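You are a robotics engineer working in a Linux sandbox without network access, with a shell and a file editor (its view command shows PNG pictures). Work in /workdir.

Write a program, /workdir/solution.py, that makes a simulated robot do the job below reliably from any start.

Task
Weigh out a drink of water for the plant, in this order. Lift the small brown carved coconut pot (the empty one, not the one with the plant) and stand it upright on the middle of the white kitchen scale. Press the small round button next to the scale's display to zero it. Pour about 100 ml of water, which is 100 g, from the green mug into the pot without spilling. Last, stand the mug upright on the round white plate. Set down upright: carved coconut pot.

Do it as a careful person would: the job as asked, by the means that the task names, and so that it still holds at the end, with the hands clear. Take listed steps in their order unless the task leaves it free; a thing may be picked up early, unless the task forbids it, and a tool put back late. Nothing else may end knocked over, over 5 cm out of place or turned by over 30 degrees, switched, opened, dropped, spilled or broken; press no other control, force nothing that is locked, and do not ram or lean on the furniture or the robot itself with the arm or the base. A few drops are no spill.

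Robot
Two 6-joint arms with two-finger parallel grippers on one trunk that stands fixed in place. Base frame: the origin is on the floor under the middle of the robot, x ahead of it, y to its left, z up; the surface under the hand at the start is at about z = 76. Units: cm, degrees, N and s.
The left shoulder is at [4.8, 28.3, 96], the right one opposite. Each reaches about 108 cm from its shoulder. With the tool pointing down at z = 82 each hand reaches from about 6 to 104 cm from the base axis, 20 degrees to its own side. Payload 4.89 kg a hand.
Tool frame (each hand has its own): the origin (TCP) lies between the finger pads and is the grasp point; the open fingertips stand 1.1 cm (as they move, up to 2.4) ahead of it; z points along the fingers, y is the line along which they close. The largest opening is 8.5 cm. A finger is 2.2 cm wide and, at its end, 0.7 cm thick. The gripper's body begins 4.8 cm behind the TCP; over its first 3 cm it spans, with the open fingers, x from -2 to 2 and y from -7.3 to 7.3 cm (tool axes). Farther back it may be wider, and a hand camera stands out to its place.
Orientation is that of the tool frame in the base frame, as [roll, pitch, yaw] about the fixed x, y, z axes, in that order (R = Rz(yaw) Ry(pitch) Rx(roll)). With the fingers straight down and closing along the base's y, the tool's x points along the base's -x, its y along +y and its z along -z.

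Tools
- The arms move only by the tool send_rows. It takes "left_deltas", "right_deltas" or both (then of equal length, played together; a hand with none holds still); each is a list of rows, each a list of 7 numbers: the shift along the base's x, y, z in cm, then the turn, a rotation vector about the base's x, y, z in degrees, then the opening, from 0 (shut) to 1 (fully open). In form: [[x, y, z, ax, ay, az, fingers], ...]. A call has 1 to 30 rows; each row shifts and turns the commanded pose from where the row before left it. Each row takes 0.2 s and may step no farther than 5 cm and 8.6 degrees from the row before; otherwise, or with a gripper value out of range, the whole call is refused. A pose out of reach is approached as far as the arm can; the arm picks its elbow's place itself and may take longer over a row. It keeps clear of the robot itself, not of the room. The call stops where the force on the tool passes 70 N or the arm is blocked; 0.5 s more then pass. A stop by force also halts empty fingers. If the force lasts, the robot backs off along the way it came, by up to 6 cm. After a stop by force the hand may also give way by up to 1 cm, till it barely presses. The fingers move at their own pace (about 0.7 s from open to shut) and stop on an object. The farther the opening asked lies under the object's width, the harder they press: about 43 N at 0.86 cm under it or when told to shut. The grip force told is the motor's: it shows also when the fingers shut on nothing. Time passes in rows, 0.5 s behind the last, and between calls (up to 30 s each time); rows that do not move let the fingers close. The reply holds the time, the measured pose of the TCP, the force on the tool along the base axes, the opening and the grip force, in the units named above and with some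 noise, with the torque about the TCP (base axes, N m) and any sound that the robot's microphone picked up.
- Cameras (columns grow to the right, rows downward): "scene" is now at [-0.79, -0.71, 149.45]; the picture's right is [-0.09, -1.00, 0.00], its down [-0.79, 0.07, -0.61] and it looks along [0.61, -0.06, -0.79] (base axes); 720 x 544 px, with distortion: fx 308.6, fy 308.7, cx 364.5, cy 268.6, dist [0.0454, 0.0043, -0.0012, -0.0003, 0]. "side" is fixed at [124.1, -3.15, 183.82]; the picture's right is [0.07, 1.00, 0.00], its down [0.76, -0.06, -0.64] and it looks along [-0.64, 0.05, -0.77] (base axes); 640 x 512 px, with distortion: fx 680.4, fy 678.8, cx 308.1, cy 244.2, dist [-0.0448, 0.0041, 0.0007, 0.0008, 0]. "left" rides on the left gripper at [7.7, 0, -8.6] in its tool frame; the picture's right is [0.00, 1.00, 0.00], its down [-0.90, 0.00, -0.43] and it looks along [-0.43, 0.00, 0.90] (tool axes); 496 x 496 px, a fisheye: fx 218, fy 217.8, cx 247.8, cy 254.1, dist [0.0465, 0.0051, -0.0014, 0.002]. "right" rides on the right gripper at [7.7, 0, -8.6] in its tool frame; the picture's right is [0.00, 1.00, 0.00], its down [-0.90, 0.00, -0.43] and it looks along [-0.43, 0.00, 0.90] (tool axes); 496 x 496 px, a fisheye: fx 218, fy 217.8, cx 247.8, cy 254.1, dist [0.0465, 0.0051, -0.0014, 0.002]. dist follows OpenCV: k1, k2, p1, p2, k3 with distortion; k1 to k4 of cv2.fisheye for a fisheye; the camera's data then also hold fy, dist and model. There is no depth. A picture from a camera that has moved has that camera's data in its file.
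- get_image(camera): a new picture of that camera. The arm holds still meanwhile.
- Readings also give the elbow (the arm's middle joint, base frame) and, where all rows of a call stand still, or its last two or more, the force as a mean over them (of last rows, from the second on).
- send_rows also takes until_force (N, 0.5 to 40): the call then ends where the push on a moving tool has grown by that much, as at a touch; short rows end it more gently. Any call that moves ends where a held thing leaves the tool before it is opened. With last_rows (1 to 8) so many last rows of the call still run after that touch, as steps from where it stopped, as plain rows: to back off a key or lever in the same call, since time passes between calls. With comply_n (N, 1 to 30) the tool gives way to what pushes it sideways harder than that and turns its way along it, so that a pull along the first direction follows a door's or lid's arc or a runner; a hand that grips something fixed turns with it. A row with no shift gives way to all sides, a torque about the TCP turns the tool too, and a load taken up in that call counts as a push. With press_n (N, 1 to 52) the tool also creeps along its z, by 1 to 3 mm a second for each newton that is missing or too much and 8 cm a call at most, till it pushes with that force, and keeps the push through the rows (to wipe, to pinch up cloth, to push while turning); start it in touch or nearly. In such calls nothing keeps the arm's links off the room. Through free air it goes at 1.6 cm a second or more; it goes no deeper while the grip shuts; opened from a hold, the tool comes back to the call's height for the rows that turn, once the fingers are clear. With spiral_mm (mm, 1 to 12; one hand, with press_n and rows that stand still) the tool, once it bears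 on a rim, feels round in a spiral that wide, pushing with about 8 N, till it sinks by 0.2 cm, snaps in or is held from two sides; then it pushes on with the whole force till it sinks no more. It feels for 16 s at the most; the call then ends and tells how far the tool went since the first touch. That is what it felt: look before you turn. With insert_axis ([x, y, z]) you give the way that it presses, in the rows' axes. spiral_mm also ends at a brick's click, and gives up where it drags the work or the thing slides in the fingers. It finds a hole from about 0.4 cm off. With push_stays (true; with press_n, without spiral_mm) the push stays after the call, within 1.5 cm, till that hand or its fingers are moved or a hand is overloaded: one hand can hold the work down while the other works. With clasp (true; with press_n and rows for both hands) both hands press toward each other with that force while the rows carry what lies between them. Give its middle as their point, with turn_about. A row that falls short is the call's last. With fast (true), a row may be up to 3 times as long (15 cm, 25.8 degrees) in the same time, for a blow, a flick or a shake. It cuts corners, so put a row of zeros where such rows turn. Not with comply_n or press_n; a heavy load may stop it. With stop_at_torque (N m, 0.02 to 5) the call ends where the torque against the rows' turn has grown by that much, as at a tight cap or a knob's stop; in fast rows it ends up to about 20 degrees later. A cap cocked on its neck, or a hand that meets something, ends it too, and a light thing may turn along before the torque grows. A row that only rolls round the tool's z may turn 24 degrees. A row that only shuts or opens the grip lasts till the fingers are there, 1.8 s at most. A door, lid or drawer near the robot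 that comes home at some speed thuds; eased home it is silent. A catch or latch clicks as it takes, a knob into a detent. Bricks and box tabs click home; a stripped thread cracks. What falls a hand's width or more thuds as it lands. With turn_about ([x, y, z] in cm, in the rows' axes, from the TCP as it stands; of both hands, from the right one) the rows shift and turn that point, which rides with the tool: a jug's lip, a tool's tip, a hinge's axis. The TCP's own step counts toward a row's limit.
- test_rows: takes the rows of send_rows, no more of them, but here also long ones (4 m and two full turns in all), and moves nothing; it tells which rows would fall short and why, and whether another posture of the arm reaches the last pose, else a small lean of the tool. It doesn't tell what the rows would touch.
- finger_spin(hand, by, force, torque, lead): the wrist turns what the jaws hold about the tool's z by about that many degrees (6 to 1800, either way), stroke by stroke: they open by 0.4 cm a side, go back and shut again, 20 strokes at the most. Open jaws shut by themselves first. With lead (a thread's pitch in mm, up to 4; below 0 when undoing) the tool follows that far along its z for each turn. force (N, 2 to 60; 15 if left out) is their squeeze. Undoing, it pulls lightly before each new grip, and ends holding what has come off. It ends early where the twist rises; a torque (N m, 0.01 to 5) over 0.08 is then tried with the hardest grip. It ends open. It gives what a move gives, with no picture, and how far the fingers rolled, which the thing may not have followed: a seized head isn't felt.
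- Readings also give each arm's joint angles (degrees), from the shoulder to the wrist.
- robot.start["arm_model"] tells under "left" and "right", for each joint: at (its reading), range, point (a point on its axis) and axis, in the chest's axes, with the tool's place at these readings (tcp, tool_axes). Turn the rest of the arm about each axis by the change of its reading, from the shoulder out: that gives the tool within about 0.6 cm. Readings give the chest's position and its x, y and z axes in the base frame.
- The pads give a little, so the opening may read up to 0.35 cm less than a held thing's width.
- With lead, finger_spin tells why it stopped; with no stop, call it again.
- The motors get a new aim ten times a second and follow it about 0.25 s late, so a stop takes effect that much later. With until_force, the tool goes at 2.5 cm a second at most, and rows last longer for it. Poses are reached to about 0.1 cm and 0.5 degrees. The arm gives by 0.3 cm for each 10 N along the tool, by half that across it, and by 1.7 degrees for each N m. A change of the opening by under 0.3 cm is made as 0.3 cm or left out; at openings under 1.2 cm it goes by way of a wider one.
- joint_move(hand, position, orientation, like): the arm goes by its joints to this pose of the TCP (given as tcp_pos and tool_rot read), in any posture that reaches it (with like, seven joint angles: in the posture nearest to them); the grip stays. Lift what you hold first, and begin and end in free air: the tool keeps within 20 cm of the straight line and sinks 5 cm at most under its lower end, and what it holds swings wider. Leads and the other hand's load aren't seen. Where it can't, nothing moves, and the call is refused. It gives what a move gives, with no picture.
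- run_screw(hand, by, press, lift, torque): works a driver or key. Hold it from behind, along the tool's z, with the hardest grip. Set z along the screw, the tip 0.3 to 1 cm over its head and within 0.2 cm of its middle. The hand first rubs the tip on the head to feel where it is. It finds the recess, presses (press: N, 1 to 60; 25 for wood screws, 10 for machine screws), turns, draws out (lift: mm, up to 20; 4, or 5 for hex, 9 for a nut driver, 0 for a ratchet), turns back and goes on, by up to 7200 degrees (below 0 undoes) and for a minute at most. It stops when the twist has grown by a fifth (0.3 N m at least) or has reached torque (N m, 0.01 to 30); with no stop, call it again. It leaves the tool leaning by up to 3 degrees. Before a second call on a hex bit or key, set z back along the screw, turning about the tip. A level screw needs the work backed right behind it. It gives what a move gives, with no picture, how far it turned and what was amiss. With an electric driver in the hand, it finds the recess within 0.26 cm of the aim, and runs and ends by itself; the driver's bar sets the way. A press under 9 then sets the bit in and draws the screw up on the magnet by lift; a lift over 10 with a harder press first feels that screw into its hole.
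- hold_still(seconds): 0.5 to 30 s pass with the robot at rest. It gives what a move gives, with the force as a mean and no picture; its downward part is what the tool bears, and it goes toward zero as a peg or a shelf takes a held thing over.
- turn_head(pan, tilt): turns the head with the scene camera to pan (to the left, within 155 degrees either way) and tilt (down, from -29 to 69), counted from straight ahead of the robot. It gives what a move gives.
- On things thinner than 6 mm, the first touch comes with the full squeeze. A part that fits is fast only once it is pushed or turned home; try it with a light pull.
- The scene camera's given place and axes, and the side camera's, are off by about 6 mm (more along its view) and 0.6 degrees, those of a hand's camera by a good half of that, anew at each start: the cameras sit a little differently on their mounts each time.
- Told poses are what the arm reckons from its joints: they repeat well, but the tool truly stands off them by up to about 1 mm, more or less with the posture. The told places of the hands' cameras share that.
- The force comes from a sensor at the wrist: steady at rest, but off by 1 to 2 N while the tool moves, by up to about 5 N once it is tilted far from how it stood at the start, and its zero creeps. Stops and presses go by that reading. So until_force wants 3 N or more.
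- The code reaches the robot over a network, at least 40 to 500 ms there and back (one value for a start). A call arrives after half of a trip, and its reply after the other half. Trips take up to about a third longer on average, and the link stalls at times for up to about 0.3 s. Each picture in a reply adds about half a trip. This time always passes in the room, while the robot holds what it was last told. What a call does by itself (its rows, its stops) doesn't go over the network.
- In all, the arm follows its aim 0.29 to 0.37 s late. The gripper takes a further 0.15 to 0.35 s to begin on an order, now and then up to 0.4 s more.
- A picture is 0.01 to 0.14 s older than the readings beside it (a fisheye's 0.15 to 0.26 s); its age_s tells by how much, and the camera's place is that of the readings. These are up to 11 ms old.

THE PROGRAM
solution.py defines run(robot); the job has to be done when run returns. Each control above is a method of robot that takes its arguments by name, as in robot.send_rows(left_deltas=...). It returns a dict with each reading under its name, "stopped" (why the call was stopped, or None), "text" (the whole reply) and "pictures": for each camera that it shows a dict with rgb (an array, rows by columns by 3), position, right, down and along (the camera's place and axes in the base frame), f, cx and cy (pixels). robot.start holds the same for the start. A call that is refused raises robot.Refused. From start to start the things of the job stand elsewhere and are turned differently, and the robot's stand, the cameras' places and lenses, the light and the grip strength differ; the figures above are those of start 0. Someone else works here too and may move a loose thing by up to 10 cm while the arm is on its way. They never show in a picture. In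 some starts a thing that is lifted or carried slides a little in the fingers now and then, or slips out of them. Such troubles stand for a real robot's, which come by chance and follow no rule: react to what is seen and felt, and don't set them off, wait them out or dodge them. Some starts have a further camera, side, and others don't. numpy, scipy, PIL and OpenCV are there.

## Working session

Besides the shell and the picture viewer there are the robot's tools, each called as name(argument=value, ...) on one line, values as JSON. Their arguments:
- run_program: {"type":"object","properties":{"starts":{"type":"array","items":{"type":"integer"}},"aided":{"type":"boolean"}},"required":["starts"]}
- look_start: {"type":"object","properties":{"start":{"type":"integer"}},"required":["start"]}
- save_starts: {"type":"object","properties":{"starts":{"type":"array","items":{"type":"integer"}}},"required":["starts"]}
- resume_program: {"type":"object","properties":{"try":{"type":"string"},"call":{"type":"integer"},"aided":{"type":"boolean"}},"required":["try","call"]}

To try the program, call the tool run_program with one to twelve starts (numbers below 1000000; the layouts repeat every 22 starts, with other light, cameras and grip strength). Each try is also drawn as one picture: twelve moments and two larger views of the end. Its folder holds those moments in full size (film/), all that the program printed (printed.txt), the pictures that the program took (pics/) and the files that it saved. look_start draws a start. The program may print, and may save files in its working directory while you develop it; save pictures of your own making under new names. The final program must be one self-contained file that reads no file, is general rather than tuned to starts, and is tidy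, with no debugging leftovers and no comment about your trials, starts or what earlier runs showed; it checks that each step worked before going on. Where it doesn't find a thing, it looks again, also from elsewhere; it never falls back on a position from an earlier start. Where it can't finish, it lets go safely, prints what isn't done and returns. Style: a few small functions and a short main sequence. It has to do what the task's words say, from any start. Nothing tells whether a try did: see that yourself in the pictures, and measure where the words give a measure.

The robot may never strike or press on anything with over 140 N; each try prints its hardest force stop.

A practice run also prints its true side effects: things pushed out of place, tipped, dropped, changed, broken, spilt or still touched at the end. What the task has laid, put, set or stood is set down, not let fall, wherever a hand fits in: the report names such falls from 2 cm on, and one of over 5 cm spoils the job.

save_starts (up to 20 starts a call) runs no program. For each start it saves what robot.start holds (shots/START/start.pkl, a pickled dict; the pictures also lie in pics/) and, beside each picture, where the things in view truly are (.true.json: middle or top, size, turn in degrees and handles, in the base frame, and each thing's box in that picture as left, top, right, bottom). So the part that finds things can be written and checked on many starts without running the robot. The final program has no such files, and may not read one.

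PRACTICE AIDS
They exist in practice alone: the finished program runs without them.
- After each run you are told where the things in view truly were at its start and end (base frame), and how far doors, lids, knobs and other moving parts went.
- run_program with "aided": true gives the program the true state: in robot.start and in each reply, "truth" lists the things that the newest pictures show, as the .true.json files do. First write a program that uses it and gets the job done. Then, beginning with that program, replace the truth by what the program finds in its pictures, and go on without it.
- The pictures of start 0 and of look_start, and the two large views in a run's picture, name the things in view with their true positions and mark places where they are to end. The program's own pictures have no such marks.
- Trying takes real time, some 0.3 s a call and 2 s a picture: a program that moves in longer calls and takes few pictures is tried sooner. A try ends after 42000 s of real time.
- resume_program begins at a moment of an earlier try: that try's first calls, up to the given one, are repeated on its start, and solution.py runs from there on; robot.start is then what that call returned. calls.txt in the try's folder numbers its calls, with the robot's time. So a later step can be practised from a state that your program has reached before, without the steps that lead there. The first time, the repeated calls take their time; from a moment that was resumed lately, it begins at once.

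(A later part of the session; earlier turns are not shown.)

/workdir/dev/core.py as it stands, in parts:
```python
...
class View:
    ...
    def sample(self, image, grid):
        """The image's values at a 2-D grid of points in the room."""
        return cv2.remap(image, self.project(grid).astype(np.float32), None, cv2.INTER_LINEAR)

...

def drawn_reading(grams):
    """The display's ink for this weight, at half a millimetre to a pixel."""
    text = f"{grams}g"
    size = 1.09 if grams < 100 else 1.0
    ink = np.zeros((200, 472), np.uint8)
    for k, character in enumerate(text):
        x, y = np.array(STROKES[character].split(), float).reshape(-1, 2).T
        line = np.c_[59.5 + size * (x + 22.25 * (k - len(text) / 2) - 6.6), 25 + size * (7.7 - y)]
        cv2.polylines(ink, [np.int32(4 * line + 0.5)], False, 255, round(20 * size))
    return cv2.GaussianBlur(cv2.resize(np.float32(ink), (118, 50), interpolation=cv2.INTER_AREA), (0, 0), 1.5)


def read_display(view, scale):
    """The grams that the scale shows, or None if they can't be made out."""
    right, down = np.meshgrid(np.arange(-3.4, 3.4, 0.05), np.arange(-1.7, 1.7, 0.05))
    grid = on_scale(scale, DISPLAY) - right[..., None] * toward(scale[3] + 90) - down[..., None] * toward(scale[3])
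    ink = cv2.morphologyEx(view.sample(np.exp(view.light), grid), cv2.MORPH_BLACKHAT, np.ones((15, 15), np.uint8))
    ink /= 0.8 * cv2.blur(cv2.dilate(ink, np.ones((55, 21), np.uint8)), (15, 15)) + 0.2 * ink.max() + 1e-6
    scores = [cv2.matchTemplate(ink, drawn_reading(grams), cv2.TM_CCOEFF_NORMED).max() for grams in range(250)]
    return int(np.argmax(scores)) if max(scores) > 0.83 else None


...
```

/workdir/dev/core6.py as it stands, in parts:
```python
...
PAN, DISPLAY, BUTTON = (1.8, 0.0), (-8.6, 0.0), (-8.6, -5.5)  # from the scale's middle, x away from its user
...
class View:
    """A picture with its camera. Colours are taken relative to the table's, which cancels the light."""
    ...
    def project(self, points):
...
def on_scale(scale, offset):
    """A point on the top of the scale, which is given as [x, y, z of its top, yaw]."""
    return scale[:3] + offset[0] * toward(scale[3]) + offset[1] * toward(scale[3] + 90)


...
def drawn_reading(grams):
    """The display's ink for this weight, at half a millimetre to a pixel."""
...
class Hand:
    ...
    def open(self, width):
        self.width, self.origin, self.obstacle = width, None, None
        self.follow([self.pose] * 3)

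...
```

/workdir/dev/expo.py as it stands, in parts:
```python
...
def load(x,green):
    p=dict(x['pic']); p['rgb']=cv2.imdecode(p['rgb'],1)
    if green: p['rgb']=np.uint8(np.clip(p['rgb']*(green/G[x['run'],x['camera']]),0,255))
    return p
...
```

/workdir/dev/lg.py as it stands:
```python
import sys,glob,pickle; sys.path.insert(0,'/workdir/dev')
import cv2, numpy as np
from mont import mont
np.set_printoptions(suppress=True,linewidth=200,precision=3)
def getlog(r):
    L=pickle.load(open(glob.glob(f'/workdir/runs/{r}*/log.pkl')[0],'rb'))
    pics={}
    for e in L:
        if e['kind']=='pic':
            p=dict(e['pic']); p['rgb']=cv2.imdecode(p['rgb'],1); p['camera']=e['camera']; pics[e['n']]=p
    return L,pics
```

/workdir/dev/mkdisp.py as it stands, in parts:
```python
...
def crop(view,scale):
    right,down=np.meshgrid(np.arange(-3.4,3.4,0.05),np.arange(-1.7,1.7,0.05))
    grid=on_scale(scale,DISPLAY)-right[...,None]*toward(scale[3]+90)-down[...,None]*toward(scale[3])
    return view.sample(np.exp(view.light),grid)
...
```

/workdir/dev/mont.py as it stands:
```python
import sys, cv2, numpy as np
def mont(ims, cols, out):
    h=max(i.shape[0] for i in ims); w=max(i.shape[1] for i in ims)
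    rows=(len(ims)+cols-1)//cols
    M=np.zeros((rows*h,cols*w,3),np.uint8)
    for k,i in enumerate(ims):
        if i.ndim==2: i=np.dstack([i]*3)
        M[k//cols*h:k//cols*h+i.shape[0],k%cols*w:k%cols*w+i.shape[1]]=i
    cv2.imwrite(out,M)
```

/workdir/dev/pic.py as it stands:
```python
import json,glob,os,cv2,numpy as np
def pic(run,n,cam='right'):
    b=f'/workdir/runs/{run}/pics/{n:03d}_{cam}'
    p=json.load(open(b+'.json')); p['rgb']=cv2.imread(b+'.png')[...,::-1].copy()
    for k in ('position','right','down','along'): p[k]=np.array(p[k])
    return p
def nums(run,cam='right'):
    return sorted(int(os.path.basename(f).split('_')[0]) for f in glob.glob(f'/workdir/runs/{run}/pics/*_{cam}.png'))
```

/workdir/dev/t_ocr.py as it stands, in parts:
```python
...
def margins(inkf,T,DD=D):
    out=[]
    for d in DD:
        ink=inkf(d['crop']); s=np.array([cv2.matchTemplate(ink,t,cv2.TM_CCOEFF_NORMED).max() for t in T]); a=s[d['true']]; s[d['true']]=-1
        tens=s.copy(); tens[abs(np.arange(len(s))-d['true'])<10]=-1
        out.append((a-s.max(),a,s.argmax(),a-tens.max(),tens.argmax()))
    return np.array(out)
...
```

View /tmp/o.png

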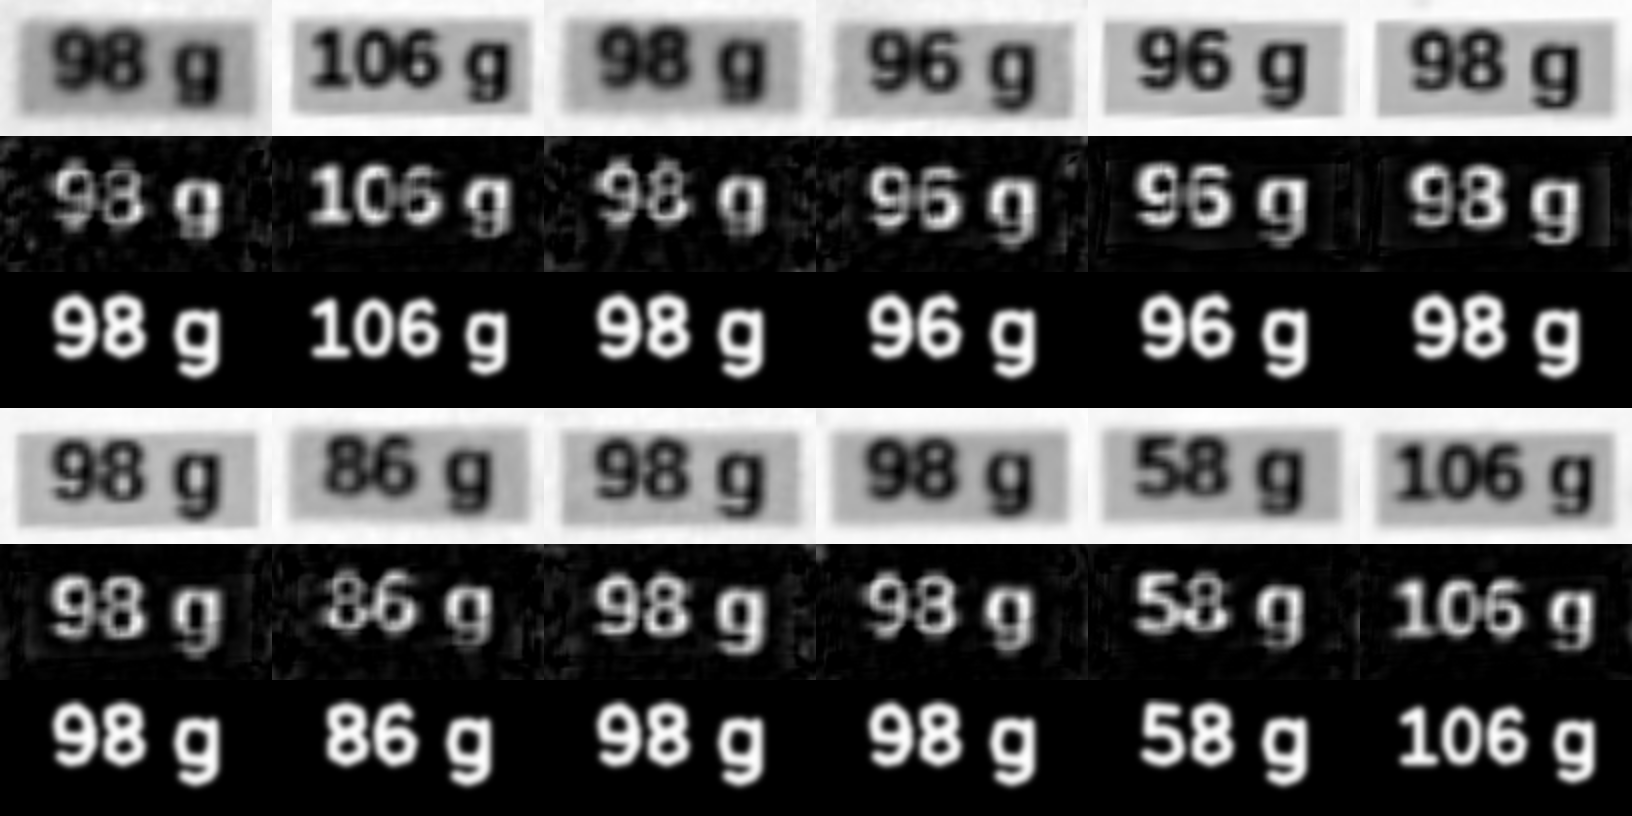

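```bash
cd /workdir/dev; cat > t_ocr2.py <<'E'
from t_ocr import *
from multiprocessing import Pool
seen=set(); DD=[]
for d in D:
    k=(d['run'],d['true'],round(d['pic']['position'][0]))
    if k not in seen: seen.add(k); DD.append(d)
T0=[drawn_reading(g) for g in range(250)]
def ev(a):
    k,sig,norm=a
    def inkf(c):
        ink=cv2.morphologyEx(c,cv2.MORPH_BLACKHAT,np.ones((k,k),np.uint8))
        return ink/(0.8*cv2.blur(cv2.dilate(ink,np.ones((55,21),np.uint8)),(15,15))+0.2*ink.max()+1e-6) if norm else ink
    T=[cv2.GaussianBlur(t,(0,0),np.sqrt(sig**2-1.5**2)) if sig>1.5 else t for t in T0]
    M=margins(inkf,T,DD); rel=M[:,0]/(1-M[:,1]); rt=M[:,3]/(1-M[:,1])
    return f'{a} wrong {(M[:,0]<=0).sum()} margin {np.percentile(M[:,0],[0,2,10,50]).round(3)} rel {np.percentile(rel,[0,2,10,50]).round(2)} tens rel {np.percentile(rt,[0,2,10]).round(2)} score {np.percentile(M[:,1],[0,50]).round(3)}'
if __name__=='__main__':
    print(len(DD))
    with Pool(2) as p:
        for r in p.imap(ev,[(15,1.5,1),(19,1.5,1),(23,1.5,1),(29,1.5,1),(19,2.1,1),(23,2.1,1),(29,2.1,1),(23,2.6,1),(29,2.6,1),(23,2.1,0),(29,2.1,0),(35,2.1,1)]): print(r)
E
time python3 t_ocr2.py
```

```text
305
(15, 1.5, 1) wrong 4 margin [-0.013  0.003  0.013  0.022] rel [-0.12  0.03  0.16  0.36] tens rel [0.04 0.15 0.24] score [0.876 0.939]
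(19, 1.5, 1) wrong 1 margin [-0.005  0.007  0.014  0.022] rel [-0.06  0.13  0.28  0.54] tens rel [0.13 0.25 0.38] score [0.91 0.96]
(23, 1.5, 1) wrong 0 margin [0.003 0.009 0.015 0.02 ] rel [0.04 0.19 0.32 0.51] tens rel [0.23 0.3  0.36] score [0.914 0.961]
(29, 1.5, 1) wrong 0 margin [0.005 0.009 0.012 0.017] rel [0.07 0.15 0.23 0.42] tens rel [0.09 0.18 0.25] score [0.914 0.958]
(19, 2.1, 1) wrong 4 margin [-0.007  0.005  0.011  0.021] rel [-0.1   0.07  0.24  0.6 ] tens rel [0.07 0.22 0.4 ] score [0.924 0.964]
(23, 2.1, 1) wrong 0 margin [0.001 0.008 0.014 0.02 ] rel [0.02 0.15 0.35 0.63] tens rel [0.26 0.34 0.45] score [0.921 0.968]
(29, 2.1, 1) wrong 0 margin [0.003 0.009 0.012 0.017] rel [0.07 0.17 0.31 0.56] tens rel [0.17 0.28 0.37] score [0.917 0.969]
(23, 2.6, 1) wrong 1 margin [-0.     0.005  0.011  0.019] rel [-0.01  0.1   0.23  0.49] tens rel [0.19 0.23 0.35] score [0.907 0.961]
(29, 2.6, 1) wrong 0 margin [0.002 0.007 0.011 0.017] rel [0.06 0.1  0.26 0.48] tens rel [0.16 0.25 0.32] score [0.888 0.965]
(23, 2.1, 0) wrong 2 margin [-0.001  0.004  0.013  0.02 ] rel [-0.01  0.06  0.32  0.68] tens rel [0.18 0.28 0.43] score [0.925 0.971]
(29, 2.1, 0) wrong 0 margin [0.001 0.007 0.011 0.018] rel [0.02 0.17 0.34 0.66] tens rel [0.17 0.32 0.42] score [0.941 0.972]
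(35, 2.1, 1) wrong 0 margin [0.002 0.008 0.011 0.016] rel [0.05 0.16 0.27 0.52] tens rel [0.09 0.23 0.31] score [0.917 0.968]
real	3m47.976s
user	7m30.864s
sys	0m0.407s
```

```bash
cd /workdir/dev; cat > t_ocr3.py <<'E'
from t_ocr import *
from mkdisp import crop
from multiprocessing import Pool
import pickle
cv2.setNumThreads(1)
ALL=pickle.load(open('/tmp/disp.pkl','rb')); Z=[dict(d,true=0) for d in ALL if d['read']==0][::6]
seen=set(); DD=[]
for d in D:
    k=(d['run'],d['true'])
    if k not in seen: seen.add(k); DD.append(d)
DD+=Z
rng=np.random.default_rng(0)
def deg(d,kind):
    p=dict(d['pic']); im=p['rgb'].astype(np.float32); sc=d['scale'].copy()
    if kind=='blur': im=cv2.GaussianBlur(im,(0,0),0.55)+rng.normal(0,3,im.shape[:2])[...,None]
    if kind=='over': im=im*1.45
    if kind=='glare':
        c=View(p,d['mount']).project(on_scale(sc,DISPLAY))+rng.normal(0,14,2); y,x=np.mgrid[:496,:496]
        im=255*((im/255)**2.2+0.35*np.exp(-((x-c[0])**2+(y-c[1])**2)/(2*12**2))[...,None])**(1/2.2)
    if kind=='shadow':
        c=View(p,d['mount']).project(on_scale(sc,DISPLAY))+rng.normal(0,6,2); y,x=np.mgrid[:496,:496]; a=rng.uniform(0,6.3)
        im=im*(0.8+0.2*np.tanh(((x-c[0])*np.cos(a)+(y-c[1])*np.sin(a))/3))[...,None]
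    if kind=='pose': sc+=rng.normal(0,[.1,.1,.15,1.0])
    p['rgb']=np.uint8(np.clip(im,0,255)); return dict(true=d['true'],crop=crop(View(p,d['mount']),sc))
SETS={k:[deg(d,k) for d in DD] for k in ('none','blur','over','glare','shadow','pose')}
T0=[drawn_reading(g) for g in range(170)]
def ev(a):
    k,sig,both=a
    def inkf(c):
        ink=cv2.morphologyEx(c,cv2.MORPH_BLACKHAT,np.ones((k,k),np.uint8))
        return ink/(0.8*cv2.blur(cv2.dilate(ink,np.ones((55,21),np.uint8)),(15,15))+0.2*ink.max()+1e-6)
    T=[cv2.GaussianBlur(t,(0,0),np.sqrt(sig**2-1.5**2)) if sig>1.5 else t for t in T0]
    if both: T=[cv2.morphologyEx(t,cv2.MORPH_TOPHAT,np.ones((k,k),np.uint8)) for t in T]
    out=f'{a}'
    for n,S in SETS.items():
        M=margins(inkf,T,S); out+=f' | {n} {(M[:,0]<=0).sum()}/{(M[:,3]<=0).sum()}/{(M[:,1]<0.83).sum()} {np.percentile(M[:,0],5):.3f}'
    return out
if __name__=='__main__':
    print(len(DD),'wrong/wrong by 10+/unread, 5% margin')
    with Pool(2) as p:
        for r in p.imap(ev,[(15,1.5,0),(23,1.5,0),(25,1.5,0),(23,1.8,0),(25,1.8,0),(27,1.8,0),(19,2.1,1),(23,2.1,1)]): print(r,flush=True)
E
time timeout 570 python3 t_ocr3.py
```

```text
199 wrong/wrong by 10+/unread, 5% margin
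(15, 1.5, 0) | none 1/0/0 0.008 | blur 4/0/3 0.006 | over 1/0/0 0.008 | glare 11/2/32 -0.001 | shadow 5/0/0 0.010 | pose 5/1/2 0.007
(23, 1.5, 0) | none 0/0/0 0.014 | blur 0/0/0 0.012 | over 0/0/0 0.014 | glare 5/1/45 0.005 | shadow 1/0/2 0.010 | pose 1/1/1 0.012
(25, 1.5, 0) | none 0/0/0 0.014 | blur 0/0/0 0.010 | over 0/0/0 0.014 | glare 6/2/45 0.006 | shadow 1/0/4 0.010 | pose 1/1/1 0.012
(23, 1.8, 0) | none 0/0/0 0.013 | blur 0/0/0 0.011 | over 0/0/0 0.013 | glare 5/1/44 0.004 | shadow 1/0/2 0.009 | pose 1/1/1 0.011
(25, 1.8, 0) | none 0/0/0 0.013 | blur 1/0/0 0.010 | over 0/0/0 0.013 | glare 6/2/45 0.004 | shadow 1/0/3 0.009 | pose 1/1/1 0.011
(27, 1.8, 0) | none 0/0/0 0.012 | blur 0/0/0 0.010 | over 0/0/0 0.012 | glare 7/3/48 0.004 | shadow 1/0/4 0.010 | pose 1/1/1 0.011
(19, 2.1, 1) | none 0/0/0 0.011 | blur 0/0/0 0.013 | over 0/0/0 0.011 | glare 2/1/35 0.007 | shadow 0/0/1 0.009 | pose 1/1/1 0.009
(23, 2.1, 1) | none 0/0/0 0.012 | blur 0/0/0 0.011 | over 0/0/0 0.013 | glare 3/2/45 0.005 | shadow 1/0/2 0.010 | pose 1/1/1 0.010
real	6m33.348s
user	12m48.817s
sys	0m1.650s
```

```bash
cd /workdir/dev; cp core.py core_v5.py; python3 - <<'E'
p='core.py'; s=open(p).read()
s=s.replace('''def drawn_reading(grams):''','''def ink_in(image):
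    """The thin dark marks in an image of the display."""
    return cv2.morphologyEx(image, cv2.MORPH_BLACKHAT, np.ones((19, 19), np.uint8))


def drawn_reading(grams):''')
a='''    ink = np.zeros((200, 472), np.uint8)
'''
assert a in s; s=s.replace(a,'''    sheet = np.full((200, 472), 255, np.uint8)
''')
a='''        cv2.polylines(ink, [np.int32(4 * line + 0.5)], False, 255, round(20 * size))
    return cv2.GaussianBlur(cv2.resize(np.float32(ink), (118, 50), interpolation=cv2.INTER_AREA), (0, 0), 1.5)
'''
assert a in s; s=s.replace(a,'''        cv2.polylines(sheet, [np.int32(4 * line + 0.5)], False, 0, round(20 * size))
    return ink_in(cv2.GaussianBlur(cv2.resize(np.float32(sheet), (118, 50), interpolation=cv2.INTER_AREA), (0, 0), 2.1))
''')
a='''    ink = cv2.morphologyEx(view.sample(np.exp(view.light), grid), cv2.MORPH_BLACKHAT, np.ones((15, 15), np.uint8))
'''
assert a in s; s=s.replace(a,'''    ink = ink_in(view.sample(np.exp(view.light), grid))
''')
open(p,'w').write(s)
E
diff core_v5.py core.py; awk 'length>120' core.py | wc -l; cat > t_ocr4.py <<'E'
import pickle
from core import *
from multiprocessing import Pool
cv2.setNumThreads(1)
D=pickle.load(open('/tmp/disp.pkl','rb'))
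def f(d): return read_display(View(d['pic'],d['mount']),d['scale'])
if __name__=='__main__':
    with Pool(2) as p: R=p.map(f,D)
    print(len(D),'readings; changed:',[(d['run'],d['read'],r) for d,r in zip(D,R) if r!=d['read']])
    S=[d for d in D if d['read']][::12]
    print('blank or wrong place:',[read_display(View(d['pic'],d['mount']),d['scale']+off) for d in S[:6] for off in ([2.5,0,0,0],[0,-5,0,0],[0,2.2,0,0],[0,-1.3,0,0])])
    from pic import pic,nums
    out=[]
    for r in sorted({d['run'] for d in D if d['run'][:3]=='045'}):
        d=[d for d in D if d['run']==r][0]; ns=nums(r); out.append(read_display(View(pic(r,ns[ns.index(d['n'])-1]),d['mount']),d['scale']))
    print('before zeroing:',out)
E
time python3 t_ocr4.py
```

```text
285a286,290
> def ink_in(image):
>     """The thin dark marks in an image of the display."""
>     return cv2.morphologyEx(image, cv2.MORPH_BLACKHAT, np.ones((19, 19), np.uint8))
> 
> 
290c295
<     ink = np.zeros((200, 472), np.uint8)
---
>     sheet = np.full((200, 472), 255, np.uint8)
294,295c299,300
<         cv2.polylines(ink, [np.int32(4 * line + 0.5)], False, 255, round(20 * size))
<     return cv2.GaussianBlur(cv2.resize(np.float32(ink), (118, 50), interpolation=cv2.INTER_AREA), (0, 0), 1.5)
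---
>         cv2.polylines(sheet, [np.int32(4 * line + 0.5)], False, 0, round(20 * size))
>     return ink_in(cv2.GaussianBlur(cv2.resize(np.float32(sheet), (118, 50), interpolation=cv2.INTER_AREA), (0, 0), 2.1))
302c307
<     ink = cv2.morphologyEx(view.sample(np.exp(view.light), grid), cv2.MORPH_BLACKHAT, np.ones((15, 15), np.uint8))
---
>     ink = ink_in(view.sample(np.exp(view.light), grid))
0
697 readings; changed: [('045_start171', 93, 98), ('045_start171', 93, 98), ('045_start171', 93, 98), ('045_start173', 105, 106), ('045_start173', 105, 106)]
blank or wrong place: [None, None, None, None, None, None, None, None, None, None, None, None, None, None, None, None, None, None, None, None, None, None, None, None]
before zeroing: [None, 0, None, None, 0, 0, None, 0, 0, 0]
real	1m7.095s
user	2m2.966s
sys	0m2.673s
```

```bash
cd /workdir/dev; cat > t_ocr5.py <<'E'
import pickle, core_v5
from core import *
from pic import pic,nums
from mkdisp import crop
from mont import mont
D=pickle.load(open('/tmp/disp.pkl','rb')); ims=[]
for r in sorted({d['run'] for d in D if d['run'][:3]=='045'}):
    d=[d for d in D if d['run']==r][0]; ns=nums(r); row=[]
    for n in ns[6:11]:
        v=View(pic(r,n),d['mount']); c=crop(v,d['scale']); a,b=core_v5.read_display(v,d['scale']),read_display(v,d['scale'])
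        im=cv2.cvtColor(cv2.resize(np.uint8(255*c/c.max()),None,fx=1.5,fy=1.5),cv2.COLOR_GRAY2BGR); im=cv2.copyMakeBorder(im,20,4,2,2,0)
        cv2.putText(im,f'{r[-3:]}/{n} {a} {b}',(2,15),0,.5,(0,255,255),1); ims.append(im)
mont(ims,5,'/tmp/o.png')
E
python3 t_ocr5.py
```

```text
(no output)
```

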